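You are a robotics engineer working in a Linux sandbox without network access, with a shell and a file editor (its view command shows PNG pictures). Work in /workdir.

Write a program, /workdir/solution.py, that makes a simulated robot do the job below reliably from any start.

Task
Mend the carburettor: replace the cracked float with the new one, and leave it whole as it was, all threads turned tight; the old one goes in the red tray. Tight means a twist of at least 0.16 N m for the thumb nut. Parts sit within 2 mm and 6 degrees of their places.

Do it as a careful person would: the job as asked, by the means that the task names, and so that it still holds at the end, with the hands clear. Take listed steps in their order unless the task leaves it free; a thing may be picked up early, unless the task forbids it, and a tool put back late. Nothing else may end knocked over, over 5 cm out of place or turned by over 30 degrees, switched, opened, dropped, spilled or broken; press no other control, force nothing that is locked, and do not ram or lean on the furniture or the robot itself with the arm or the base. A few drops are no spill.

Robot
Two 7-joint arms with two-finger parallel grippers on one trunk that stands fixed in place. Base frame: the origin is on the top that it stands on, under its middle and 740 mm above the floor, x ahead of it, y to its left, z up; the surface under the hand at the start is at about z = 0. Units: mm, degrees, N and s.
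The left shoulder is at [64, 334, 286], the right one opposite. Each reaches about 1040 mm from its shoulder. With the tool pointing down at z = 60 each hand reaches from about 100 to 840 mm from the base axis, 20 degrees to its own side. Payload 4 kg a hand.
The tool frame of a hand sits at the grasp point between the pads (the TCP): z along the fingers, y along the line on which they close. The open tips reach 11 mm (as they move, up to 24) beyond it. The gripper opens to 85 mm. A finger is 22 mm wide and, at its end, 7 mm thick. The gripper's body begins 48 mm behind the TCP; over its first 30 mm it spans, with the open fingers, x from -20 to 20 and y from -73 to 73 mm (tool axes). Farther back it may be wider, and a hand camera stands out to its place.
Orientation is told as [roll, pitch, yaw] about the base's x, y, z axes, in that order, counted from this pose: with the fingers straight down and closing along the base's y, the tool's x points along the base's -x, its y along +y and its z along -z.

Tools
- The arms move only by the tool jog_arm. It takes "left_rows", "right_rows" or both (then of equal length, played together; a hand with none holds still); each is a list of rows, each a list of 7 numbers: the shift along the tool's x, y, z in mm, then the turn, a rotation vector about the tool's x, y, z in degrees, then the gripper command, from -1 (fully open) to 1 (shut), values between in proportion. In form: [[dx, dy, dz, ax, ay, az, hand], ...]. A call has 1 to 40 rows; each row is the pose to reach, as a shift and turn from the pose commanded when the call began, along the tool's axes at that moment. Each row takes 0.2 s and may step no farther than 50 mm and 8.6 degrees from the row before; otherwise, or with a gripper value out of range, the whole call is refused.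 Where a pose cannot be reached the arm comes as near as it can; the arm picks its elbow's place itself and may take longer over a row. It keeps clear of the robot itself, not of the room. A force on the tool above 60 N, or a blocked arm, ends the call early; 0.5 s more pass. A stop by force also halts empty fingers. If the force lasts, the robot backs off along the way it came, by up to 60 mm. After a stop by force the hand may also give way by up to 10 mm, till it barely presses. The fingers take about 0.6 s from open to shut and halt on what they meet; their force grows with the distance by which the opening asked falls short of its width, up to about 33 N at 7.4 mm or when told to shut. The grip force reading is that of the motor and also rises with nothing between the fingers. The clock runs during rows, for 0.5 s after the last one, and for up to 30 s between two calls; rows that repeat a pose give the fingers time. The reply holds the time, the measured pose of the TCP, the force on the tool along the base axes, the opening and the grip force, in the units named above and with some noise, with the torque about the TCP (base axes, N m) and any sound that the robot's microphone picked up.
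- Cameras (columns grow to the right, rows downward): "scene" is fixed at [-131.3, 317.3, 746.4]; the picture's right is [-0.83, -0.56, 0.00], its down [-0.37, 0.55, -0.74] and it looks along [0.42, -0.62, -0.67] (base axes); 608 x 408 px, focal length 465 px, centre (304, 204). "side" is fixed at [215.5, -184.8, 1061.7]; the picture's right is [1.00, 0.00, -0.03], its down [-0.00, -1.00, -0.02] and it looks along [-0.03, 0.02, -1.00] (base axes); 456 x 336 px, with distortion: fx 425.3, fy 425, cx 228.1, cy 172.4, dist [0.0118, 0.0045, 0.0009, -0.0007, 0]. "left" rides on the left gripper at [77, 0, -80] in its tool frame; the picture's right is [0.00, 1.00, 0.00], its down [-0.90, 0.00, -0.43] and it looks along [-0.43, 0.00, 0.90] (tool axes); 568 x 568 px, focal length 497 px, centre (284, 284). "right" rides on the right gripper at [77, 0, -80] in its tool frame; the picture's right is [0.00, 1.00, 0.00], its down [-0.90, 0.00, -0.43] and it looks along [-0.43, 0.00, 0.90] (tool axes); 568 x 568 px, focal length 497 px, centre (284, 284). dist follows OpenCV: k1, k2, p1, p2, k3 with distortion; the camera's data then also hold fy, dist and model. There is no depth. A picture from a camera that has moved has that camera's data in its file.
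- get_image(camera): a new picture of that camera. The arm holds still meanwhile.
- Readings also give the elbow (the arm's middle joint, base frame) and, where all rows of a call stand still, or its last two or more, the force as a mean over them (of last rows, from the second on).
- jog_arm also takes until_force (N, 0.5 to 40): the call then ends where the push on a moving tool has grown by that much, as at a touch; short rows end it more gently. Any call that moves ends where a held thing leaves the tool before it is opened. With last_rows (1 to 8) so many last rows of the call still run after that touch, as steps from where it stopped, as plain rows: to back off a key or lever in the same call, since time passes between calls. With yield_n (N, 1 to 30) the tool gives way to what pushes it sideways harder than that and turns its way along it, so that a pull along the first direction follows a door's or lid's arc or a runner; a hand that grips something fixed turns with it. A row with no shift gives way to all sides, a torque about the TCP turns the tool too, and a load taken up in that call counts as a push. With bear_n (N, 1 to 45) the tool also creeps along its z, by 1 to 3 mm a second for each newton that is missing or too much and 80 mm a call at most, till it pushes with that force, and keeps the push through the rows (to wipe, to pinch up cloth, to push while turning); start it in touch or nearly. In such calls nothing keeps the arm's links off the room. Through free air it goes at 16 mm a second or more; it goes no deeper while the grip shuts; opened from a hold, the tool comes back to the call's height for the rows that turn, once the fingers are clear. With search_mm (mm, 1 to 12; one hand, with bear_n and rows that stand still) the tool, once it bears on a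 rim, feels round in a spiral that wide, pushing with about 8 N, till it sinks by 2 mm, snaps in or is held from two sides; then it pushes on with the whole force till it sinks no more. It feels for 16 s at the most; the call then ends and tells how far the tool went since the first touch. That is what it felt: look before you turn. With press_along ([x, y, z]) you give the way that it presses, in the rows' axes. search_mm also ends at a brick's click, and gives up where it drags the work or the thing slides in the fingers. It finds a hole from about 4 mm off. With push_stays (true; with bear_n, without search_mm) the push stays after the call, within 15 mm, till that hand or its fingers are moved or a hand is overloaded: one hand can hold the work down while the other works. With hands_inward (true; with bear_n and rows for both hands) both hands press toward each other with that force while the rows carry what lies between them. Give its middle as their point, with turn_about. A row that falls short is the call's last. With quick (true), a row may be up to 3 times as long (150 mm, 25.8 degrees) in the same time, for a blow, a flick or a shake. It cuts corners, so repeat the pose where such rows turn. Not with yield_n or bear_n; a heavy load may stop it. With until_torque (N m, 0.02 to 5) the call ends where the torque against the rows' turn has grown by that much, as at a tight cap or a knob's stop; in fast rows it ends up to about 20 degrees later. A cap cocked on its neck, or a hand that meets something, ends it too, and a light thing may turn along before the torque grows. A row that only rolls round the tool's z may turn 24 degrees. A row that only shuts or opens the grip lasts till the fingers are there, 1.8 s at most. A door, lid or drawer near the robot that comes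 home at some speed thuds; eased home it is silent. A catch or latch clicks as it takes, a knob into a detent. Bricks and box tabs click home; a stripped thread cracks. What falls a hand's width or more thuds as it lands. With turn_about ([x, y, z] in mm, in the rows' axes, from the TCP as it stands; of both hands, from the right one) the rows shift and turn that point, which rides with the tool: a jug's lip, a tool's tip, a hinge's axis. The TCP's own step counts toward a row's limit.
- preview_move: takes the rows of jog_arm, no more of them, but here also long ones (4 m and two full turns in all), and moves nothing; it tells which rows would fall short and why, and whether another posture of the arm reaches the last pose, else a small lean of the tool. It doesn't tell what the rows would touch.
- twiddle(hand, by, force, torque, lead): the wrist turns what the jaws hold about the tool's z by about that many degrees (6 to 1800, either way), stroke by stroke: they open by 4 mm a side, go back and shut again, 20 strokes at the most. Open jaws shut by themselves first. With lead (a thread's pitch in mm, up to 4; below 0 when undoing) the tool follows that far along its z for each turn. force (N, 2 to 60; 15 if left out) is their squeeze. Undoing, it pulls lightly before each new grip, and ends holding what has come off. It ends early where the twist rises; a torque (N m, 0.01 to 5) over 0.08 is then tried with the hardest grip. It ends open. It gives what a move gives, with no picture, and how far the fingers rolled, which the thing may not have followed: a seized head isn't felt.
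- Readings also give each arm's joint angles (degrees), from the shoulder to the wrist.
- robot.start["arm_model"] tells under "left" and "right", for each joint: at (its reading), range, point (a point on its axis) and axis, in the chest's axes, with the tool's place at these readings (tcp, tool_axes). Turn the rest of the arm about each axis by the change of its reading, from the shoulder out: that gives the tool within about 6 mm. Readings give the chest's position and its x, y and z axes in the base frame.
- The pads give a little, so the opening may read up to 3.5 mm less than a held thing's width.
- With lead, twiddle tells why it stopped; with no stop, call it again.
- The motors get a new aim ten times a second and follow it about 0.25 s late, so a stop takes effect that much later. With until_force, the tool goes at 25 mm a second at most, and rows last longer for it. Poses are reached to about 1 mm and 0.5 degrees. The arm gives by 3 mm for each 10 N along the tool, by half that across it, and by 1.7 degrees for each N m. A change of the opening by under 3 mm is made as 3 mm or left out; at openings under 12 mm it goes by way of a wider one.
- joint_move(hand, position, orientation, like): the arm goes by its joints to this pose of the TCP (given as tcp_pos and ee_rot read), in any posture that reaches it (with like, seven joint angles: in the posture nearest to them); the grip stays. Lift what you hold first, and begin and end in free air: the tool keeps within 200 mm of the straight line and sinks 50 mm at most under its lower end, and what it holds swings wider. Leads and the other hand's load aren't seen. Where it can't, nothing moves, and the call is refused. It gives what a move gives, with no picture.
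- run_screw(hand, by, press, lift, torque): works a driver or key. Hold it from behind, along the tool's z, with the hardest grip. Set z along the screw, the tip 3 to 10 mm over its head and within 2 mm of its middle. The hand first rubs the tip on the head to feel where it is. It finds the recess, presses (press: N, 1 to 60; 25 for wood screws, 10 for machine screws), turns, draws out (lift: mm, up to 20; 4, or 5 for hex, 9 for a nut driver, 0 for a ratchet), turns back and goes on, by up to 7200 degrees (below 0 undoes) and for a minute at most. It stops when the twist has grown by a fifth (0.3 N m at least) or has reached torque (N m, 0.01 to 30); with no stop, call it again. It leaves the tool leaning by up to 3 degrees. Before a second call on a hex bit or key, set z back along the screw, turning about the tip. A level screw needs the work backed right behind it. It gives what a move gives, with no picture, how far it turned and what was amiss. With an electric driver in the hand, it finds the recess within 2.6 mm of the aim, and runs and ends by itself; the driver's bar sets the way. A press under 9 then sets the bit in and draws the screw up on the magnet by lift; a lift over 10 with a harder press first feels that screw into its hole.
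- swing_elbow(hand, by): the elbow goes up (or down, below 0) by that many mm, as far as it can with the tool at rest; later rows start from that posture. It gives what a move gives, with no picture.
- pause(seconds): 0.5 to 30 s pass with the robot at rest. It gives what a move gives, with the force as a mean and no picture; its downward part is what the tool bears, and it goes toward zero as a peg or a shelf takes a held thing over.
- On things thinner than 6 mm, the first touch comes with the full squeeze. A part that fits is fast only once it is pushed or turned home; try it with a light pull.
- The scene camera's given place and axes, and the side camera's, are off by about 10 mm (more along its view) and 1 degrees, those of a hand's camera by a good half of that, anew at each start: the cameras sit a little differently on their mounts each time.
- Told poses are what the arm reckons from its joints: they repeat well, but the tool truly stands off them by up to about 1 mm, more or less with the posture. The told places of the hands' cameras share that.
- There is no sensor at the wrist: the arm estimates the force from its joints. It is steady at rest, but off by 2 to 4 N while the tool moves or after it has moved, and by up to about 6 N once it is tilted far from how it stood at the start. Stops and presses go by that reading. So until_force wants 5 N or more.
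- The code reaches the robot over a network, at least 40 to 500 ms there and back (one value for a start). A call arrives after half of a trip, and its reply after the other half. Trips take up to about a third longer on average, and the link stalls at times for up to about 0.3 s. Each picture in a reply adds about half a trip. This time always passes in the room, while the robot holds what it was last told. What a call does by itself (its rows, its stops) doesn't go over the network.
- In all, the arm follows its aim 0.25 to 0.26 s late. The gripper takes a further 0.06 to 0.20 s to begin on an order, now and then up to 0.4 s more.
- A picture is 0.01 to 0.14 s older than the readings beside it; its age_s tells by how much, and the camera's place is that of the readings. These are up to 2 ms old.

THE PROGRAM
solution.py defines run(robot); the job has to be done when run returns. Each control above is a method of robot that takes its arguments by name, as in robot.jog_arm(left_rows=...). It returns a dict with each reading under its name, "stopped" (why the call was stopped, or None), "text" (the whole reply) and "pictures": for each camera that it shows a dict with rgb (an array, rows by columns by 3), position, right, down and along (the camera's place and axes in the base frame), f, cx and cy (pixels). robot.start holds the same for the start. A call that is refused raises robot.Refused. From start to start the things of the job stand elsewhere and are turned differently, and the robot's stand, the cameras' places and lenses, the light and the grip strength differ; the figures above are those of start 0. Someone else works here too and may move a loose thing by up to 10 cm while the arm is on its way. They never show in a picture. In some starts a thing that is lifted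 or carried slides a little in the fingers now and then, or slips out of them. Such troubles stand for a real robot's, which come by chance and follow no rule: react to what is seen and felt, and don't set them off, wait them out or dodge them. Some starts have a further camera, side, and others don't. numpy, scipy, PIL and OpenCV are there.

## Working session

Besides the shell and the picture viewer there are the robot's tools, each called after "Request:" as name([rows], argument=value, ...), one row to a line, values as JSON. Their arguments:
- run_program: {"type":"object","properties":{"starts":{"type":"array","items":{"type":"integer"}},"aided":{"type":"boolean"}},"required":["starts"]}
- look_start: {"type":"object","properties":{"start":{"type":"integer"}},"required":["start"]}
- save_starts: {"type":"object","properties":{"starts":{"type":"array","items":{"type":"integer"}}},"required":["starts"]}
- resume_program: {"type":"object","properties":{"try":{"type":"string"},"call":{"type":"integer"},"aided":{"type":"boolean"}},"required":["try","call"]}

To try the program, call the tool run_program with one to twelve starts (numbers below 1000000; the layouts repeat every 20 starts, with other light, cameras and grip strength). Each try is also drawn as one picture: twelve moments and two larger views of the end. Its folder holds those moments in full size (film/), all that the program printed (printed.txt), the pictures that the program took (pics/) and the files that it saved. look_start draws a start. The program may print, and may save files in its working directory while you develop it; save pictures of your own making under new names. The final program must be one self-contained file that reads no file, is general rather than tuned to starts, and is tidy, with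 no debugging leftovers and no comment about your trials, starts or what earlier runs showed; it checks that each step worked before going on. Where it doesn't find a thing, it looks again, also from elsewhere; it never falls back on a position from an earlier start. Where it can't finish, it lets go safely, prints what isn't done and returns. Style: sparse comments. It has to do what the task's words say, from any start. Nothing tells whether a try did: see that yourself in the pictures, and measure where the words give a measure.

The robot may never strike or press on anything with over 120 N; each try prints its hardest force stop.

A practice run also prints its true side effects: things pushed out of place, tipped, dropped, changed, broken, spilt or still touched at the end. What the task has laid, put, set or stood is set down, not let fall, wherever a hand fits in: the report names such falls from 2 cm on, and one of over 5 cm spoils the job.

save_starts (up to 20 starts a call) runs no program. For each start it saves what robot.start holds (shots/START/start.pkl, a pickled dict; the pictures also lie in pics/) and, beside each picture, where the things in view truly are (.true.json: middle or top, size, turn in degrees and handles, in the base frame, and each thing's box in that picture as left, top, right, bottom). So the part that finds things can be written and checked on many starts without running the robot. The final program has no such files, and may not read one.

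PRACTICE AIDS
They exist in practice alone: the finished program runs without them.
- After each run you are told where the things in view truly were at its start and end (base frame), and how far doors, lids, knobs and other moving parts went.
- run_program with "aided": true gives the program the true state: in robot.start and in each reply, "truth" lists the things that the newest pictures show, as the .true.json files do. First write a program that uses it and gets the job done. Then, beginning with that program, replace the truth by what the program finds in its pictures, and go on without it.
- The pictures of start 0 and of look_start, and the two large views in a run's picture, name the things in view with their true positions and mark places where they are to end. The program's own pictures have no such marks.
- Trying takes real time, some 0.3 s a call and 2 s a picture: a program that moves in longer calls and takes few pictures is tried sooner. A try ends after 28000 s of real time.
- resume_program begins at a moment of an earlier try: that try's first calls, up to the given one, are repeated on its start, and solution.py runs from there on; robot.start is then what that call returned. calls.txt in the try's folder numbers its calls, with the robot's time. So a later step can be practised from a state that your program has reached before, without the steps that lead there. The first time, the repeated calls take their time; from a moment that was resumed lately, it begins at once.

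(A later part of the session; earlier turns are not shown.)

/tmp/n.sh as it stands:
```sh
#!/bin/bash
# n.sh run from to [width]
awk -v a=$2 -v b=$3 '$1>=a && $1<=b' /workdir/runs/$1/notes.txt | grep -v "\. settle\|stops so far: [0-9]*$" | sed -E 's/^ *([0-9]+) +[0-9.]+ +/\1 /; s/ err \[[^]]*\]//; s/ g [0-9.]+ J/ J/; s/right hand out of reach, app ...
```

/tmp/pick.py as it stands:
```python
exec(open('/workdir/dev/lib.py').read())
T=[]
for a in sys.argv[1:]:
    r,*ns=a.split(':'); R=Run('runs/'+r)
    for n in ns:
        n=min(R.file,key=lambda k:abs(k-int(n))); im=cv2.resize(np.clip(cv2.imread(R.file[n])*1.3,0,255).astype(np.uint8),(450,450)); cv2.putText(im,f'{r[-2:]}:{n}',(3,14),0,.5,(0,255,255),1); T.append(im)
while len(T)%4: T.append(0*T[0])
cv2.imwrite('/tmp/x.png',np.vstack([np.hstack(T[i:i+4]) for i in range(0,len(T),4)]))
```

Request:
run_program(starts=[161,162,167,168,170,172,175,177], aided=true)

```text
start 161: the program ran to its end; ended at 1608 s after 750 calls; force stops 0; side effects: none; picture: runs/049_start161/film.png
truly, at the start (base frame, mm): new float middle [221.0, 7.0, 9.0], turned -51.0 degrees; float chamber cover middle [320.0, -150.0, 104.0], turned -90.0 degrees; thumb nut middle [320.0, -112.0, 127.0], turned -90.0 degrees; thumb nut middle [320.0, -188.0, 127.0], turned -90.0 degrees; red tray top [402.0, -443.0, 4.0], turned -82.0 degrees; red tray middle [402.0, -443.0, 14.0], turned -82.0 degrees; leaflet middle [650.0, -196.0, 133.0], turned -74.0 degrees
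truly, at the end (base frame, mm): new float middle [319.0, -150.0, 93.0], turned -108.0 degrees; float chamber cover middle [321.0, -150.0, 104.0], turned -90.0 degrees; thumb nut middle [320.0, -112.0, 127.0], turned 33.0 degrees; thumb nut middle [320.0, -188.0, 127.0], turned 41.0 degrees; cracked float middle [402.0, -430.0, 13.0], turned 64.0 degrees; red tray top [402.0, -441.0, 4.0], turned -82.0 degrees; leaflet middle [651.0, -197.0, 133.0], turned -74.0 degrees; red tray middle [402.0, -441.0, 14.0], turned -82.0 degrees
209 440.6 INJECT drop cover [424.8, -235.9, 193.8]
220 476.7 < find cover -> None top [444.4 -43. 27.8] tilt 90 line -132.46082545710917 true [455.0, -31.0, 28.0] yaw 138.0 tilt 90
226 513.4 < find cover -> None top [444.5 -43.1 27.9] tilt 90 line -132.47038389695737 true [455.0, -31.0, 28.0] yaw 138.0 tilt 90
235 544.8 ! jog_arm stopped in row 5 (right hand): the held thing left the tool; the commanded pose is now the measured one
245 574.2 < find cover -> None top [447.5 -29.8 27.5] tilt 89 line -164.883959209174 true [463.0, -26.0, 28.0] yaw 105.0 tilt 90
251 613.4 < find cover -> None top [447.2 -30.1 26.4] tilt 90 line -164.5296548918421 true [463.0, -26.0, 28.0] yaw 105.0 tilt 90
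267 669.8 < find cover -> None top [388.6 28.3 36. ] tilt 0 line 76.77535935495229 true [388.0, 28.0, 20.0] yaw -103.0 tilt 0
296 719.5 INJECT drop cracked float [404.4, -415.5, 176.2]
304 738.0 < find cracked float -> None top [ 408.2 -400.3 22.4] tilt 0 line None true [407.0, -400.0, 13.0] yaw 174.0 tilt 0
The float is replaced and both nuts are tight.
calls 746 t 1607.9 cpu 189

start 162: the program ran to its end; ended at 443 s after 220 calls; force stops 1, the hardest at 67 N; side effects: none; picture: runs/049_start162/film.png
truly, at the start (base frame, mm): new float middle [321.0, 87.0, 9.0], turned -22.0 degrees; float chamber cover middle [320.0, -100.0, 104.0], turned -90.0 degrees; thumb nut middle [320.0, -62.0, 127.0], turned -90.0 degrees; thumb nut middle [320.0, -138.0, 127.0], turned -90.0 degrees; red tray top [298.0, -289.0, 4.0], turned -124.0 degrees; leaflet middle [590.0, -203.0, 133.0], turned -84.0 degrees; red tray middle [298.0, -289.0, 14.0], turned -124.0 degrees
truly, at the end (base frame, mm): new float middle [321.0, 87.0, 9.0], turned -22.0 degrees; float chamber cover middle [321.0, -101.0, 104.0], turned -90.0 degrees; thumb nut middle [408.0, -15.0, 7.0], turned -44.0 degrees; thumb nut middle [458.0, -308.0, 12.0], turned 5.0 degrees; red tray top [298.0, -289.0, 4.0], turned -124.0 degrees; leaflet middle [590.0, -203.0, 133.0], turned -84.0 degrees; red tray middle [298.0, -289.0, 14.0], turned -124.0 degrees
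197 388.0 INJECT drop second nut [274.6, -6.3, 182.5]
205 403.2 < find second nut -> None top [256.4 -7.7 0. ] tilt 180 line None
208 406.1 < find second nut -> None top [256.3 -7.5 0. ] tilt 180 line None
213 425.0 ! jog_arm stopped in row 22 (right hand): the force on the tool passed its limit at 67 N (the readings are from after the stop); the command
Stopped: the arm met something on its way. Not done: take off the second nut; take off the cover; take off the baffle ring; put the cracked float in the tray; fit the new float; fit the baffle ring; fit the cover; fit the first nut; fit the second nut; tighten the first nut; tighten the second nut
calls 219 t 443.0 cpu 9

start 167: the program ran to its end; ended at 1157 s after 634 calls; force stops 0; side effects: none; picture: runs/049_start167/film.png
truly, at the start (base frame, mm): new float middle [138.0, 60.0, 9.0], turned 72.0 degrees; float chamber cover middle [270.0, -50.0, 104.0], turned -90.0 degrees; thumb nut middle [270.0, -12.0, 127.0], turned -90.0 degrees; thumb nut middle [270.0, -88.0, 127.0], turned -90.0 degrees; red tray top [211.0, -281.0, 4.0], turned -112.0 degrees; leaflet middle [530.0, -60.0, 133.0], turned -84.0 degrees; red tray middle [211.0, -281.0, 14.0], turned -112.0 degrees
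truly, at the end (base frame, mm): new float middle [269.0, -50.0, 93.0], turned 84.0 degrees; float chamber cover middle [270.0, -50.0, 104.0], turned 90.0 degrees; thumb nut middle [270.0, -12.0, 127.0], turned 39.0 degrees; thumb nut middle [270.0, -88.0, 127.0], turned 33.0 degrees; cracked float middle [211.0, -278.0, 13.0], turned -26.0 degrees; red tray top [211.0, -281.0, 4.0], turned -112.0 degrees; leaflet middle [530.0, -60.0, 133.0], turned -84.0 degrees; red tray middle [211.0, -281.0, 14.0], turned -112.0 degrees
334 568.7 INJECT drop cover [286.8, -0.7, 187.4]
345 602.4 < find cover -> None top [312.4 72.9 30.8] tilt 87 line -91.48820138148155 true [313.0, 89.0, 28.0] yaw 178.0 tilt 90
348 622.8 < find baffle ring -> None top [269.6 -50.7 114. ] tilt 0 line None true [270.0, -50.0, 110.0] yaw -135.0 tilt 0
356 650.5 < find cover -> None top [311.8 74. 28.7] tilt 90 line -91.96150301198415 true [313.0, 89.0, 28.0] yaw 178.0 tilt 90
369 695.7 < find cover -> None top [159.2 147. 36. ] tilt 0 line 164.260967208151 true [160.0, 149.0, 20.0] yaw 164.0 tilt 0
372 700.3 < find cover -> None top [159.2 147. 36. ] tilt 0 line 164.2822570648605 true [160.0, 149.0, 20.0] yaw 164.0 tilt 0
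The float is replaced and both nuts are tight.
calls 633 t 1156.9 cpu 71

start 168: the program ran to its end; ended at 1142 s after 641 calls; force stops 0; side effects: none; picture: runs/049_start168/film.png
truly, at the start (base frame, mm): new float middle [236.0, 63.0, 9.0], turned 14.0 degrees; float chamber cover middle [320.0, -150.0, 104.0], turned -90.0 degrees; thumb nut middle [320.0, -112.0, 127.0], turned -90.0 degrees; thumb nut middle [320.0, -188.0, 127.0], turned -90.0 degrees; red tray top [294.0, -399.0, 4.0], turned -115.0 degrees; leaflet middle [623.0, -108.0, 133.0], turned -110.0 degrees; red tray middle [294.0, -399.0, 14.0], turned -115.0 degrees
truly, at the end (base frame, mm): new float middle [320.0, -150.0, 93.0], turned -40.0 degrees; float chamber cover middle [320.0, -150.0, 104.0], turned -90.0 degrees; thumb nut middle [320.0, -112.0, 127.0], turned -15.0 degrees; thumb nut middle [320.0, -188.0, 127.0], turned 49.0 degrees; cracked float middle [296.0, -396.0, 13.0], turned 149.0 degrees; red tray top [294.0, -399.0, 4.0], turned -115.0 degrees; red tray middle [294.0, -399.0, 14.0], turned -115.0 degrees; leaflet middle [623.0, -108.0, 133.0], turned -110.0 degrees
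273 509.8 INJECT drop new float [321.3, -149.4, 180.3]
281 527.8 < find new float -> None top [486.1 -74.4 18. ] tilt 0 line None true [486.0, -74.0, 9.0] yaw 20.0 tilt 0
373 647.8 INJECT drop first nut [434.8, -147.2, 175.6]
384 669.8 < find first nut -> None top [ 435.6 -267. 11.2] tilt 90 line -117.7647909995359 true [439.0, -260.0, 12.0] yaw -28.0 tilt 90
390 684.7 < find first nut -> None top [ 435.2 -266.8 11.3] tilt 90 line -119.20992989914211 true [439.0, -260.0, 12.0] yaw -28.0 tilt 90
402 719.5 < find first nut -> None top [215.2 -95.4 14. ] tilt 0 line None true [215.0, -95.0, 7.0] yaw -32.0 tilt 0
405 722.5 < find first nut -> None top [215.2 -95.4 14. ] tilt 0 line None true [215.0, -95.0, 7.0] yaw -32.0 tilt 0
The float is replaced and both nuts are tight.
calls 639 t 1142.3 cpu 21

start 170: the program ran to its end; ended at 1159 s after 612 calls; force stops 0; side effects: none; picture: runs/049_start170/film.png
truly, at the start (base frame, mm): new float middle [188.0, -110.0, 9.0], turned 112.0 degrees; float chamber cover middle [320.0, -150.0, 104.0], turned -90.0 degrees; thumb nut middle [320.0, -112.0, 127.0], turned -90.0 degrees; thumb nut middle [320.0, -188.0, 127.0], turned -90.0 degrees; red tray top [291.0, -430.0, 4.0], turned -114.0 degrees; leaflet middle [610.0, -99.0, 133.0], turned -77.0 degrees; red tray middle [291.0, -430.0, 14.0], turned -114.0 degrees
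truly, at the end (base frame, mm): new float middle [320.0, -150.0, 93.0], turned 15.0 degrees; float chamber cover middle [320.0, -151.0, 104.0], turned -90.0 degrees; thumb nut middle [320.0, -112.0, 127.0], turned 42.0 degrees; thumb nut middle [320.0, -188.0, 127.0], turned 40.0 degrees; cracked float middle [291.0, -426.0, 13.0], turned 158.0 degrees; red tray top [291.0, -430.0, 4.0], turned -114.0 degrees; leaflet middle [610.0, -99.0, 133.0], turned -77.0 degrees; red tray middle [291.0, -430.0, 14.0], turned -114.0 degrees
286 566.0 < find new float -> None top [230.1 -45.2 18. ] tilt 0 line None true [230.0, -46.0, 9.0] yaw 112.0 tilt 0
295 579.3 INJECT drop new float [229.0, -45.5, 179.7]
303 595.5 < find new float -> None top [266.4 -38.6 18. ] tilt 0 line None true [266.0, -39.0, 9.0] yaw 84.0 tilt 0
The float is replaced and both nuts are tight.
calls 611 t 1158.9 cpu 13

start 172: the program ran to its end; ended at 1180 s after 593 calls; force stops 0; side effects: none; picture: runs/049_start172/film.png
truly, at the start (base frame, mm): new float middle [236.0, -34.0, 9.0], turned 54.0 degrees; float chamber cover middle [320.0, -100.0, 104.0], turned -90.0 degrees; thumb nut middle [320.0, -62.0, 127.0], turned -90.0 degrees; thumb nut middle [320.0, -138.0, 127.0], turned -90.0 degrees; red tray top [326.0, -327.0, 4.0], turned -97.0 degrees; red tray middle [326.0, -327.0, 14.0], turned -97.0 degrees; leaflet middle [574.0, -198.0, 133.0], turned -74.0 degrees
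truly, at the end (base frame, mm): new float middle [320.0, -99.0, 93.0], turned 26.0 degrees; float chamber cover middle [319.0, -100.0, 104.0], turned -90.0 degrees; thumb nut middle [320.0, -62.0, 127.0], turned 49.0 degrees; thumb nut middle [320.0, -138.0, 127.0], turned -19.0 degrees; cracked float middle [329.0, -325.0, 13.0], turned 151.0 degrees; red tray top [326.0, -327.0, 4.0], turned -97.0 degrees; leaflet middle [574.0, -198.0, 133.0], turned -74.0 degrees; red tray middle [326.0, -327.0, 14.0], turned -97.0 degrees
361 710.5 INJECT drop first nut [318.7, 28.7, 176.4]
369 725.7 < find first nut -> None top [318.1 30.4 14. ] tilt 0 line None true [319.0, 31.0, 7.0] yaw -48.0 tilt 0
The float is replaced and both nuts are tight.
calls 592 t 1179.6 cpu 12

start 175: the program ran to its end; ended at 1756 s after 844 calls; force stops 0; side effects: none; picture: runs/049_start175/film.png
truly, at the start (base frame, mm): new float middle [327.0, 95.0, 9.0], turned -63.0 degrees; float chamber cover middle [270.0, -150.0, 104.0], turned -90.0 degrees; thumb nut middle [270.0, -112.0, 127.0], turned -90.0 degrees; thumb nut middle [270.0, -188.0, 127.0], turned -90.0 degrees; red tray top [364.0, -368.0, 4.0], turned -79.0 degrees; leaflet middle [567.0, -157.0, 133.0], turned -93.0 degrees; red tray middle [364.0, -368.0, 14.0], turned -79.0 degrees
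truly, at the end (base frame, mm): new float middle [270.0, -149.0, 93.0], turned -34.0 degrees; float chamber cover middle [270.0, -150.0, 104.0], turned 90.0 degrees; thumb nut middle [270.0, -112.0, 127.0], turned 176.0 degrees; thumb nut middle [270.0, -188.0, 127.0], turned 44.0 degrees; cracked float middle [365.0, -363.0, 13.0], turned -171.0 degrees; red tray top [364.0, -368.0, 4.0], turned -79.0 degrees; red tray middle [364.0, -368.0, 14.0], turned -79.0 degrees; leaflet middle [574.0, -156.0, 133.0], turned -92.0 degrees
247 478.7 INJECT drop cracked float [363.8, -363.7, 176.1]
255 496.1 < find cracked float -> None top [ 363.2 -357.6 22.4] tilt 0 line None true [363.0, -358.0, 13.0] yaw 176.0 tilt 0
350 635.0 < find cover -> None top [321.7 57.4 36. ] tilt 0 line 50.9670093386357 true [322.0, 57.0, 20.0] yaw -129.0 tilt 0
363 654.1 INJECT drop cover [270.5, -149.2, 187.4]
371 670.5 < find cover -> None top [ 391.3 -172.2 36. ] tilt 0 line 90.25597380827497 true [392.0, -172.0, 20.0] yaw -90.0 tilt 0
374 677.2 < find baffle ring -> None top [ 268.9 -149.8 114. ] tilt 0 line None true [270.0, -150.0, 110.0] yaw -155.0 tilt 0
381 690.4 INJECT drop cover [391.3, -180.2, 85.5]
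389 705.8 < find cover -> None top [ 393.3 -194. 36. ] tilt 0 line 83.98670315000633 true [394.0, -194.0, 20.0] yaw -96.0 tilt 0
392 712.8 < find baffle ring -> None top [ 268.6 -149.8 114. ] tilt 0 line None true [270.0, -150.0, 110.0] yaw -155.0 tilt 0
The float is replaced and both nuts are tight.
calls 840 t 1756.1 cpu 218

start 177: the program ran to its end; ended at 822 s after 442 calls; force stops 0; side effects: ca float on the floor; picture: runs/049_start177/film.png
truly, at the start (base frame, mm): new float middle [253.0, 32.0, 9.0], turned -66.0 degrees; float chamber cover middle [270.0, -100.0, 104.0], turned -90.0 degrees; thumb nut middle [270.0, -62.0, 127.0], turned -90.0 degrees; thumb nut middle [270.0, -138.0, 127.0], turned -90.0 degrees; red tray top [246.0, -250.0, 4.0], turned -99.0 degrees; leaflet middle [582.0, -55.0, 133.0], turned -87.0 degrees; red tray middle [246.0, -250.0, 14.0], turned -99.0 degrees
truly, at the end (base frame, mm): new float middle [-910.0, 712.0, -718.0], turned -11.0 degrees; baffle ring middle [186.0, -1.0, 5.0], turned -111.0 degrees; float chamber cover middle [365.0, 61.0, 20.0], turned -129.0 degrees; thumb nut middle [381.0, -44.0, 7.0], turned -52.0 degrees; thumb nut middle [395.0, -121.0, 7.0], turned -54.0 degrees; cracked float middle [249.0, -249.0, 13.0], turned -7.0 degrees; red tray top [246.0, -250.0, 4.0], turned -99.0 degrees; leaflet middle [582.0, -55.0, 133.0], turned -87.0 degrees
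215 424.8 INJECT drop cover [365.8, 59.6, 193.9]
223 440.7 < find cover -> None top [326.7 206.7 36. ] tilt 0 line -0.35596648886567517 true [328.0, 207.0, 20.0] yaw 179.0 tilt 0
305 558.9 INJECT drop new float [269.9, -74.9, 180.8]
306 563.8 ! jog_arm heard: thud, thud
Stopped: the new float is not to be found. Not done: fit the new float; fit the baffle ring; fit the cover; fit the first nut; fit the second nut; tighten the first nut; tighten the second nut
calls 440 t 822.4 cpu 24
```

```bash
cd /workdir; /tmp/n.sh 049_start162 194 222 260; python /tmp/pick.py 049_start162:200:205:208:219
```

```text
194 . shut kind -> True at [320.9 -138.7 152.3] tw -105 w 22.4 F [0.7 1.5 0.2] J [42 15 8 122 -4 43 -100]
196 . feel 159.7 7 -> True at [321.4 -137.8 159.2] tw 105 w 22.4 F [0.6 0.2 -2.7] J [4 19 -40 120 16 46 88]
197 . feel 162.0 18 -> True at [321. -137.9 161.5] tw 105 w 22.4 F [0.9 0.1 -2.7] J [4 19 -40 120 16 47 88]
197 < take second nut -> True 
197 > lay_aside second nut
197 INJECT drop second nut [274.6, -6.3, 182.5]
198 x travel P[260. 15. 71.5] h60 l0 p0 Slipped('the part has left the fingers')
198 x lay_aside second nut Slipped('the part has left the fingers')
199 > find second nut
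200 . travel P[335.9 83.9 308.7] h56 l0 p0 -> True at [334.7 84.5 309.1] tw 0 w 32.0 F [0.4 -0.2 -0.8] J [43 28 -22 71 10 82 -8]
203 . travel P[266.9 11.1 126.4] h59 l0 p0 -> True at [266.6 11.4 126.5] tw 0 w 32.0 F [0. 0.8 0. ] J [43 28 -21 110 14 44 -14]
205 . recognise [257.1 -4.7 0. ] F[256.4 -7.7 0. ] t180 s0.95
205 < find second nut -> None top [256.4 -7.7 0. ] tilt 180 line None 
205 > take second nut
205 > find second nut
206 . travel P[266.3 8. 126.4] h59 l0 p0 -> True at [266.4 8.2 126.6] tw 0 w 32.0 F [0.4 2.2 -1.1] J [43 27 -21 111 14 44 -14]
208 . recognise [256.4 -7.7 -0. ] F[256.3 -7.5 0. ] t180 s0.97
208 < find second nut -> None top [256.3 -7.5 0. ] tilt 180 line None 
209 . travel P[253. 6.2 71.6] h-76 l52 p52 -> True at [253.7 6.8 71.2] tw -136 w 32.0 F [0. 1.9 1.7] J [88 63 23 75 7 90 -148]
211 . feel 26.6 10 -> True at [252.9 6.4 26.3] tw -136 w 32.0 F [0.3 2.6 2.2] J [88 68 22 74 5 86 -149]
212 . shut kind -> True at [252.9 6.4 26.2] tw -136 w 22.8 F [0.4 2.7 2. ] J [88 68 22 74 5 86 -149]
212 < take second nut -> True 
212 > lay_aside second nut
213 ! jog_arm stopped in row 22 (right hand): the force on the tool passed its limit at 67 N (the readings are from after the stop); the commanded pose is now the measured one
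213 x travel P[454.1 -288. 69.4] h94 l42 p-42 Trouble('the arm met something on its way')
213 x lay_aside second nut Trouble('the arm met something on its way')
213 x bring second nut f Trouble('the arm met something on its way')
213 > withdraw 
213 > lay_aside second nut
214 . travel P[454.1 -288. 69.4] h94 l42 p-42 -> True at [454.1 -288.6 67.2] tw 88 w 22.8 F [0.8 2. 0.9] J [27 47 -9 105 48 64 24]
216 . feel 18.4 6 -> False at [453.9 -287.8 25.2] tw 88 w 22.8 F [1.6 0.3 1.1] J [28 52 -7 105 50 60 20]
218 . set_down second nut P[454.1 -288. 24.4] h94 l42 p-42 0.0 -> True 
218 < lay_aside second nut -> True 
219 < withdraw -> None 
```

```bash
cd /workdir; /tmp/n.sh 049_start175 392 680 190 | grep -v "straighten\|recognise\|> find\|< shove\|< dislodge\|< take\|> take" | head -130
```

```text
392 < find baffle ring -> None top [268.6 -149.8 114. ] tilt 0 line None true [270.0, -150.0, 110.0] yaw -155.0 tilt 0
393 . travel P[393.3 -194. 83. ] h84 l0 p0 -> True at [393.3 -194.3 82.5] tw 62 w 84.9 F [0.2 1.7 0.3] J [30 28 11 121 -10 33 72]
395 . measure cover 14 -> True top [393.5 -194. 36. ] yaw 83.9 s0.76 true [394.0, -194.0, 20.0] yaw -96.0 tilt 0
397 . feel 38.0 10 -> True at [394. -194.1 38.1] tw 62 w 84.9 F [1.8 0.7 0.8] J [29 34 10 123 -13 25 75]
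399 . measure cover 4 -> True top [393.7 -194.1 36. ] yaw 84.1 s0.62 true [394.0, -194.0, 20.0] yaw -96.0 tilt 0
401 . shut kind -> True at [393.8 -194.3 38.5] tw 62 w 55.7 F [0.7 0. 0.3] J [29 34 10 123 -13 24 75]
401 > fit cover
402 ! jog_arm heard: thud | stopped in row 8 (right hand): the held thing left the tool; the commanded pose is now the measured one
402 x travel P[269.5 -149.7 187.5] h90 l0 p0 Slipped('the part has left the fingers')
402 x fit cover Slipped('the part has left the fingers')
404 . travel P[478.4 -145.3 309. ] h24 l0 p0 -> True at [478.4 -145.7 309. ] tw -0 w 85.1 F [-1. 0.6 -0.1] J [39 21 23 81 -8 80 8]
407 . travel P[543.4 -180.6 310.1] h17 l0 p0 -> True at [543.6 -181. 309.9] tw -0 w 85.1 F [0.7 1.1 -0.6] J [31 28 25 70 -11 84 9]
410 . travel P[501.6 -294.4 310.1] h-58 l0 p0 -> True at [501.7 -294.7 310.2] tw -62 w 85.1 F [0.5 0.2 -1. ] J [34 22 44 84 -15 80 -47]
413 . travel P[444.3 -110.7 310.1] h92 l0 p0 -> True at [444.4 -110.5 310.5] tw 62 w 85.1 F [2.1 -0.1 -1. ] J [35 19 8 83 -2 78 65]
415 < find cover -> None top [444.4 -203.9 41.5] tilt 56 line 172.67613088951572 true [461.0, -206.0, 30.0] yaw -100.0 tilt 128
416 . travel P[281.5 -138.3 229. ] h41 l0 p0 -> True at [281.5 -138.5 229.2] tw -0 w 85.1 F [-0.3 0.4 0.5] J [46 3 6 119 0 58 1]
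418 < find baffle ring -> None top [269. -150. 114.] tilt 0 line None true [270.0, -150.0, 110.0] yaw -155.0 tilt 0
419 . travel P[554.2 -175.9 308.6] h17 l0 p0 -> True at [554.2 -176.9 308.6] tw -0 w 85.1 F [0.4 1.2 -0.4] J [28 30 20 68 -9 84 7]
422 . travel P[512.7 -289.9 308.6] h-58 l0 p0 -> True at [512.5 -290.1 308.9] tw -63 w 85.1 F [0.5 0. -0.7] J [31 22 39 82 -14 80 -49]
424 < find cover -> None top [444.4 -204.1 41.8] tilt 56 line 172.6339275295164 true [461.0, -206.0, 30.0] yaw -100.0 tilt 128
425 . travel P[453.1 -205.2 84. ] h-7 l20 p20 -> True at [453.3 -205.2 84. ] tw -25 w 85.1 F [0.3 -0.4 0.9] J [42 28 22 129 4 8 -35]
428 . feel 39.0 10 -> False at [453.9 -205.5 59. ] tw -25 w 85.1 F [0.3 1.2 -0.9] J [40 32 20 130 3 2 -35]
430 . travel P[554.3 -176.1 308.8] h17 l0 p0 -> True at [554. -175.9 308.9] tw -0 w 85.1 F [1.3 0.4 1. ] J [30 30 24 68 -12 85 9]
433 . travel P[512.7 -290. 308.8] h-58 l0 p0 -> True at [513. -290.5 309.6] tw -63 w 85.1 F [0.9 0.2 -1.6] J [33 23 44 82 -16 81 -48]
435 < find cover -> None top [443.8 -207.2 44.1] tilt 52 line 175.00187152698686 true [461.0, -209.0, 30.0] yaw -98.0 tilt 130
437 . travel P[457.9 -208.4 83. ] h175 l0 p0 -> True at [458. -208.4 82.7] tw 158 w 85.1 F [0.5 0.9 0.3] J [15 32 -3 110 2 38 156]
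440 . feel 38.0 10 -> False at [459.7 -208.2 52.5] tw 158 w 85.6 F [0.3 0.9 0.8] J [14 36 -3 111 3 32 155]
442 . travel P[553.1 -179. 310.1] h17 l0 p0 -> True at [553.3 -179.5 310. ] tw -0 w 85.1 F [1.2 0.1 -0.4] J [31 30 26 68 -13 85 10]
445 . travel P[511. -292.7 310.1] h-58 l0 p0 -> True at [511.4 -292.8 309.7] tw -63 w 85.1 F [0.2 0. -0.3] J [34 24 45 82 -17 81 -47]
447 < find cover -> None top [442.7 -210.7 44.1] tilt 41 line 171.31629628393742 true [456.0, -213.0, 29.0] yaw -92.0 tilt 139
447 > dislodge cover True
448 > shove cover S[-63. -185. 67.3] d69 [-4.2 34.7 0. ] False
449 . travel P[454.4 -212.5 164.3] h62 l0 p0 -> True at [455.3 -212.6 163. ] tw 45 w 0.0 F [0.8 1.2 -0.3] J [30 24 18 106 -9 51 54]
450 . feel 91.3 6 [0. 0. 73.] -> True at [454.6 -212.6 90.8] tw 45 w 0.0 F [2.1 0.3 -1.1] J [28 31 16 111 -13 39 57]
453 . feel 22.7 6 -> False at [454.8 -212.7 38.2] tw 45 w 0.0 F [1.3 -0.2 1.1] J [26 38 13 113 -15 31 59]
458 . travel P[524.7 -184.6 309. ] h17 l0 p0 -> True at [525. -185. 308.9] tw -0 w 85.1 F [-0.1 0.5 -1.3] J [34 26 27 75 -12 82 10]
461 . travel P[517.8 -196.9 310.1] h16 l0 p0 -> True at [518.4 -197.4 309.7] tw -0 w 85.1 F [0.7 0.2 -0.5] J [33 24 27 77 -11 81 10]
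464 . travel P[474.1 -310. 310.1] h-59 l0 p0 -> True at [474.6 -310.6 309.8] tw -62 w 85.1 F [1.9 0.7 0.7] J [36 18 47 90 -13 78 -47]
466 < find cover -> None top [432.4 -217.6 5.2] tilt 169 line -103.59617696750458 true [430.0, -217.0, 21.0] yaw -104.0 tilt 168
467 . travel P[426.3 -227.8 85.6] h76 l40 p40 -> True at [426.5 -228.3 85.2] tw 61 w 85.1 F [0.6 2.1 0.2] J [-1 37 21 129 -75 55 162]
469 . feel 40.6 10 -> True at [426.5 -228.3 40.2] tw 61 w 85.1 F [-0.3 1.4 1.5] J [-2 45 20 129 -83 54 172]
471 . shut kind -> True at [426.3 -228.2 41.4] tw 61 w 55.9 F [0.3 -0.5 3.3] J [-2 45 20 130 -83 54 172]
471 > fit cover
471 > lay_aside cover
472 . travel P[372.1 -21.6 85.5] h-47 l40 p40 -> True at [372.4 -21.2 85.7] tw -92 w 55.9 F [-0.6 3. -2.3] J [104 61 61 100 -15 52 -93]
474 . feel 34.5 6 -> False at [372.4 -21.8 40.6] tw -92 w 55.7 F [0.7 2.3 -1.4] J [102 66 58 100 -17 48 -95]
476 . set_down cover P[372.1 -21.6 40.5] h-47 l40 p40 0.0 -> True 
476 < lay_aside cover -> True 
477 . travel P[455.7 40.1 310.2] h43 l0 p0 -> True at [456.4 40.5 309.9] tw -0 w 85.1 F [-0.6 0.6 -0.4] J [60 35 34 62 -18 88 12]
479 < find cover -> None top [379.6 -31.4 4.1] tilt 180 line -46.05530945212146 true [380.0, -32.0, 20.0] yaw 134.0 tilt 180
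479 < fit cover -> False 
480 . travel P[452.2 36.8 310.2] h43 l0 p0 -> True at [452.5 36.9 309.7] tw -0 w 85.1 F [1. 0. -0.4] J [60 34 34 63 -18 88 12]
482 < find cover -> None top [379.8 -31.4 4.1] tilt 180 line -46.08090701381398 true [380.0, -32.0, 20.0] yaw 134.0 tilt 180
483 . travel P[368.2 -19.3 78.8] h-46 l68 p68 -> True at [368.4 -19.2 78.3] tw -91 w 85.1 F [-0.7 2.8 -1.5] J [100 70 38 88 22 69 -133]
485 . feel 33.8 10 -> True at [368.3 -19. 34. ] tw -91 w 85.1 F [0.9 2.4 -0.9] J [99 75 37 86 20 67 -135]
486 . shut kind -> True at [368.2 -18.9 33.8] tw -91 w 55.7 F [1. 2.5 -0.6] J [99 75 37 86 20 67 -135]
486 > fit cover
486 > lay_aside cover
488 . travel P[365.1 -15.3 100.8] h90 l55 p-55 -> True at [365.4 -15.4 101.3] tw 44 w 55.7 F [1.3 2.1 -4.9] J [57 67 -11 57 30 109 19]
491 . feel 49.8 6 -> False at [365.3 -14.1 54.3] tw 44 w 55.7 F [2. 1.3 -3.5] J [57 72 -10 56 30 106 17]
493 . set_down cover P[365.1 -15.3 55.8] h90 l55 p-55 0.0 -> True 
493 < lay_aside cover -> True 
494 . travel P[436. 35.5 308.7] h44 l0 p0 -> True at [436. 36.1 309.3] tw -0 w 85.1 F [1. -1. -0.3] J [37 31 -13 65 7 85 -5]
497 . travel P[443.3 39.9 309. ] h44 l0 p0 -> True at [443.7 40.5 309. ] tw -0 w 85.1 F [0. 0.1 -0.8] J [37 32 -13 63 7 86 -5]
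500 . travel P[390.2 87.3 310.1] h52 l0 p0 -> True at [390.4 87.6 310.3] tw -0 w 85.1 F [1.5 -0.6 -0.6] J [44 32 -15 63 8 86 -6]
502 < find cover -> None top [332.5 12.6 36. ] tilt 0 line 98.98362718348017 true [333.0, 12.0, 20.0] yaw 99.0 tilt 0
502 < fit cover -> False 
503 . travel P[332.5 12.6 83. ] h99 l0 p0 -> True at [332.7 12.8 82.9] tw 47 w 85.1 F [0.6 1.5 -0.2] J [37 37 -22 105 19 42 30]
505 . measure cover 14 -> True top [332.6 12.7 36. ] yaw 98.9 s0.92 true [333.0, 12.0, 20.0] yaw 99.0 tilt 0
507 . feel 38.0 10 -> True at [332.5 13.2 37.9] tw 47 w 85.1 F [0.5 0.1 -0.3] J [39 41 -19 107 22 35 28]
509 . measure cover 4 -> True top [332.8 12.8 36. ] yaw 99.0 s0.79 true [333.0, 12.0, 20.0] yaw 99.0 tilt 0
515 . shut kind -> True at [332.5 13.1 38.4] tw 48 w 55.7 F [1.7 1.8 0. ] J [39 41 -19 107 22 35 28]
515 > fit cover
516 . travel P[269.5 -149.7 187.5] h90 l0 p0 -> True at [269.1 -149.9 187.6] tw 50 w 55.7 F [1.4 2.1 -1.8] J [17 7 -26 125 4 49 45]
518 . in_hand cover -> F[268.7 -150.5 185.5] t0 s0.86 free [-0.3 -0.5 -0. ] pitch -0.1 s0.86 flat [-0.3 -0.5 -0. ] s0.86 off [-0.5 0. 2.2] true [269.0, -151.0, 169.0] yaw 90.0 tilt 0
520 . feel 170.7 8 -> True at [270.3 -149. 170.9] tw 50 w 55.7 F [1.9 -0.2 -2.1] J [18 9 -26 127 6 45 43]
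521 . feel 120.2 10 -> True at [270.2 -148.8 122.4] tw 50 w 55.7 F [0. -0.1 4.2] J [21 16 -24 131 12 34 37]
525 . measure cover 4 -> True top [269.5 -149.7 120. ] yaw 90.1 s0.62 true [270.0, -150.0, 104.0] yaw 90.0 tilt 0
525 . leave_seated cover -> True 
525 < fit cover -> True 
525 < bring cover f -> None 
525 > bring first nut f
528 . travel P[380.4 -194.4 71.5] h8 l0 p0 -> True at [379.8 -194.5 71.7] tw -15 w 32.0 F [0.4 0.6 0.3] J [19 28 -4 123 4 28 -19]
530 . measure first nut 14 -> False top [380.4 -194.4 14. ] yaw -157.0 s0.24 true [451.0, -258.0, 7.0] yaw -127.0 tilt 0
531 . travel P[396.2 -187.3 126.5] h23 l0 p0 -> True at [396.1 -187. 126.4] tw -0 w 32.0 F [2.2 0.3 0.6] J [16 23 -9 116 5 41 -6]
534 . travel P[479.2 -154.1 309. ] h23 l0 p0 -> True at [479.4 -154.3 308.9] tw -0 w 32.0 F [0.4 0.3 -0.3] J [16 21 -10 80 4 79 -3]
537 . travel P[462.2 -247.1 126.5] h40 l0 p0 -> True at [462.7 -247.7 126.5] tw 29 w 32.0 F [-0.2 1.2 -0.5] J [5 28 -10 108 6 45 23]
539 < find first nut -> None top [450.4 -257.7 14. ] tilt 0 line None true [451.0, -258.0, 7.0] yaw -127.0 tilt 0
540 . travel P[444.3 -257.3 73.8] h-5 l20 p20 -> True at [444. -257.2 73.9] tw -15 w 32.0 F [-0.5 1.2 -0.4] J [27 27 15 135 10 0 -30]
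542 . measure first nut 14 -> True top [450.2 -257.7 14. ] yaw 0.0 s0.70 true [451.0, -258.0, 7.0] yaw -127.0 tilt 0
544 . feel 28.8 10 -> True at [443.2 -257.6 28.6] tw -15 w 32.0 F [0. 1.5 0.1] J [27 35 15 136 9 -10 -30]
549 . shut kind -> True at [443.3 -257.7 28.7] tw -15 w 22.3 F [-0.7 1.3 0.5] J [27 35 15 136 9 -10 -30]
549 > fit first nut
549 > lay_aside first nut
549 INJECT drop first nut [388.2, -239.8, 74.2]
550 x travel P[380.9 -83.9 73.7] h-98 l20 p20 Slipped('the part has left the fingers')
550 x lay_aside first nut Slipped('the part has left the fingers')
550 x fit first nut Slipped('the part has left the fingers')
552 . travel P[490.6 -208.5 309. ] h16 l0 p0 -> True at [490.7 -209.4 308.4] tw -0 w 32.0 F [-0.1 0.6 0.4] J [12 20 -5 82 2 78 -2]
555 . travel P[354.8 -266.2 126.5] h12 l0 p0 -> True at [354.1 -266. 125.6] tw -0 w 32.0 F [1.6 1. -0.6] J [8 16 -4 128 2 36 -2]
557 < find first nut -> None top [334.9 -270.6 0. ] tilt 180 line None true [336.0, -271.0, 7.0] yaw 22.0 tilt 180
558 . travel P[351.7 -266.6 126.5] h12 l0 p0 -> True at [351.6 -266.9 126.3] tw -0 w 32.0 F [2.4 0.5 -1.6] J [8 16 -4 128 2 36 -2]
560 < find first nut -> None top [334.8 -270.6 0. ] tilt 180 line None true [336.0, -271.0, 7.0] yaw 22.0 tilt 180
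561 . travel P[337.5 -262.1 74.2] h72 l30 p-30 -> True at [336.7 -261.8 74. ] tw 58 w 32.0 F [0.3 1.9 -0.9] J [26 37 -10 117 29 56 14]
563 . feel 29.2 10 -> True at [337.2 -262.7 29.5] tw 58 w 32.0 F [1.4 1. -1.1] J [27 43 -8 118 32 49 10]
565 . shut kind -> True at [337.7 -261.6 29.1] tw 58 w 22.8 F [1.1 0.4 -1.6] J [28 43 -8 118 32 49 10]
565 > fit first nut
565 > lay_aside first nut
566 ! jog_arm stopped in row 4 (right hand): the held thing left the tool; the commanded pose is now the measured one
566 x travel P[412.2 -61. 69.5] h-99 l52 p52 Slipped('the part has left the fingers')
566 x lay_aside first nut Slipped('the part has left the fingers')
566 x fit first nut Slipped('the part has left the fingers')
568 . travel P[442.2 -232. 309. ] h14 l0 p0 -> True at [442.2 -232.2 308.6] tw -0 w 32.0 F [0.2 0.5 -1.1] J [11 12 -4 92 1 76 -1]
571 . travel P[339.8 -257.1 126.5] h15 l0 p0 -> True at [340.3 -257.1 125.8] tw -0 w 32.0 F [-1.3 1.6 -1.4] J [11 15 -4 130 2 35 -2]
573 < find first nut -> None top [317.3 -263.4 0. ] tilt 180 line None true [318.0, -264.0, 7.0] yaw 18.0 tilt 180
574 . travel P[334. -258.7 126.5] h15 l0 p0 -> True at [334. -259.1 126.8] tw -0 w 32.0 F [0. 1.5 -1.1] J [10 14 -4 131 2 35 -2]
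576 < find first nut -> None top [317.3 -263.5 0. ] tilt 180 line None true [318.0, -264.0, 7.0] yaw 18.0 tilt 180
577 . travel P[327.8 -257.5 73.9] h30 l42 p-42 -> True at [327.8 -257.3 73.5] tw 14 w 32.0 F [-0.2 0. -2.6] J [18 48 -5 99 8 75 2]
579 . feel 28.9 10 -> True at [327.8 -257.2 28.4] tw 14 w 32.0 F [1.1 0.6 -2.7] J [18 53 -5 99 9 70 1]
580 . shut kind -> True at [327.4 -257.4 29.3] tw 14 w 22.3 F [1.4 1.3 -2.5] J [18 53 -5 100 9 70 1]
580 > fit first nut
580 > lay_aside first nut
582 . travel P[412.2 -61. 69. ] h-99 l52 p52 -> True at [411.2 -60.6 69.3] tw -136 w 22.3 F [0.9 1.9 -3.4] J [69 72 41 60 -6 98 -135]
584 . feel 18.0 6 -> False at [412.4 -61.3 23.5] tw -136 w 22.3 F [1.1 1.2 -2.8] J [68 76 40 59 -8 95 -137]
586 . set_down first nut P[412.2 -61. 24. ] h-99 l52 p52 0.0 -> True 
586 < lay_aside first nut -> True 
587 . travel P[422.9 -73. 127.9] h35 l0 p0 -> True at [422.4 -73.1 127.9] tw -0 w 32.4 F [-0.9 0.5 -1. ] J [34 30 -2 102 1 48 -1]
590 . travel P[422.5 -94. 127.9] h-40 l0 p0 -> True at [422.2 -94.8 127.7] tw -73 w 32.4 F [0.6 -0.1 1. ] J [46 30 19 105 -13 47 -60]
592 < find first nut -> None top [407.4 -90.5 12.6] tilt 90 line -99.09039459211262 true [409.0, -84.0, 12.0] yaw 170.0 tilt 90
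592 < fit first nut -> False 
```

View /workdir/runs/049_start162/film.png

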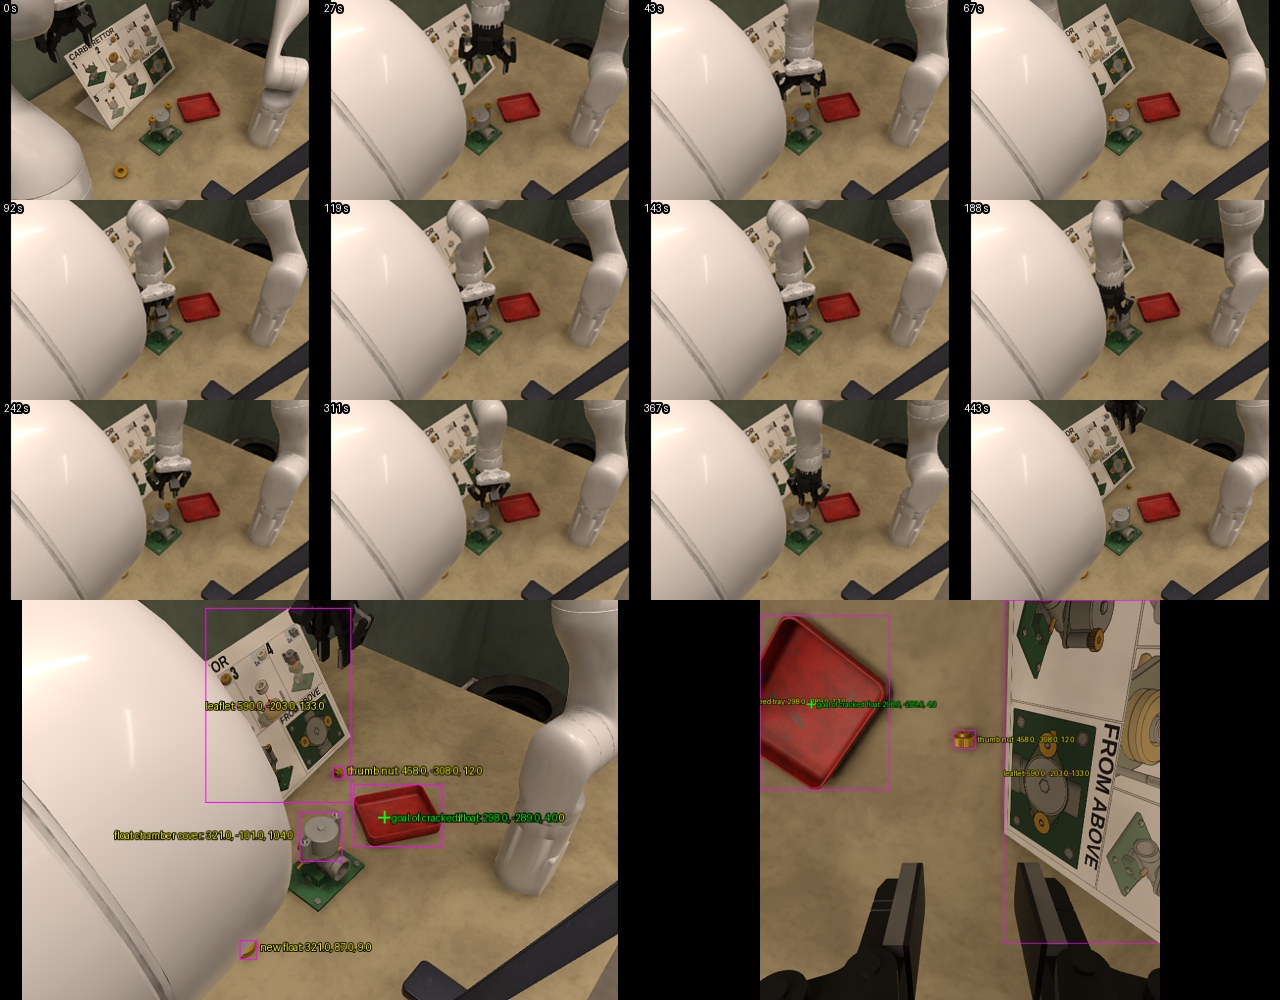

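```bash
cd /workdir; ls; ls runs | tail -20; wc -l dev/p?_*.py; cat build.sh
```

```text
__pycache__
build.sh
dev
dump.py
m.py
pics
runs
shots
solution.py
start0
046_start3
046_start4
046_start5
046_start6
047_start3
047_start4
047_start5
047_start6
048_start224
048_start225
048_start227
048_start228
049_start161
049_start162
049_start167
049_start168
049_start170
049_start172
049_start175
049_start177
   76 dev/p0_head.py
  406 dev/p1_vision.py
  155 dev/p2_room.py
  186 dev/p3_motion.py
  820 dev/p4_job.py
 1643 total
#!/bin/bash
cd /workdir/dev && cat p0_head.py p1_vision.py p2_room.py p3_motion.py p4_job.py "$@" > ../solution.py && cd .. && python -c "import solution" && wc -l solution.py
```

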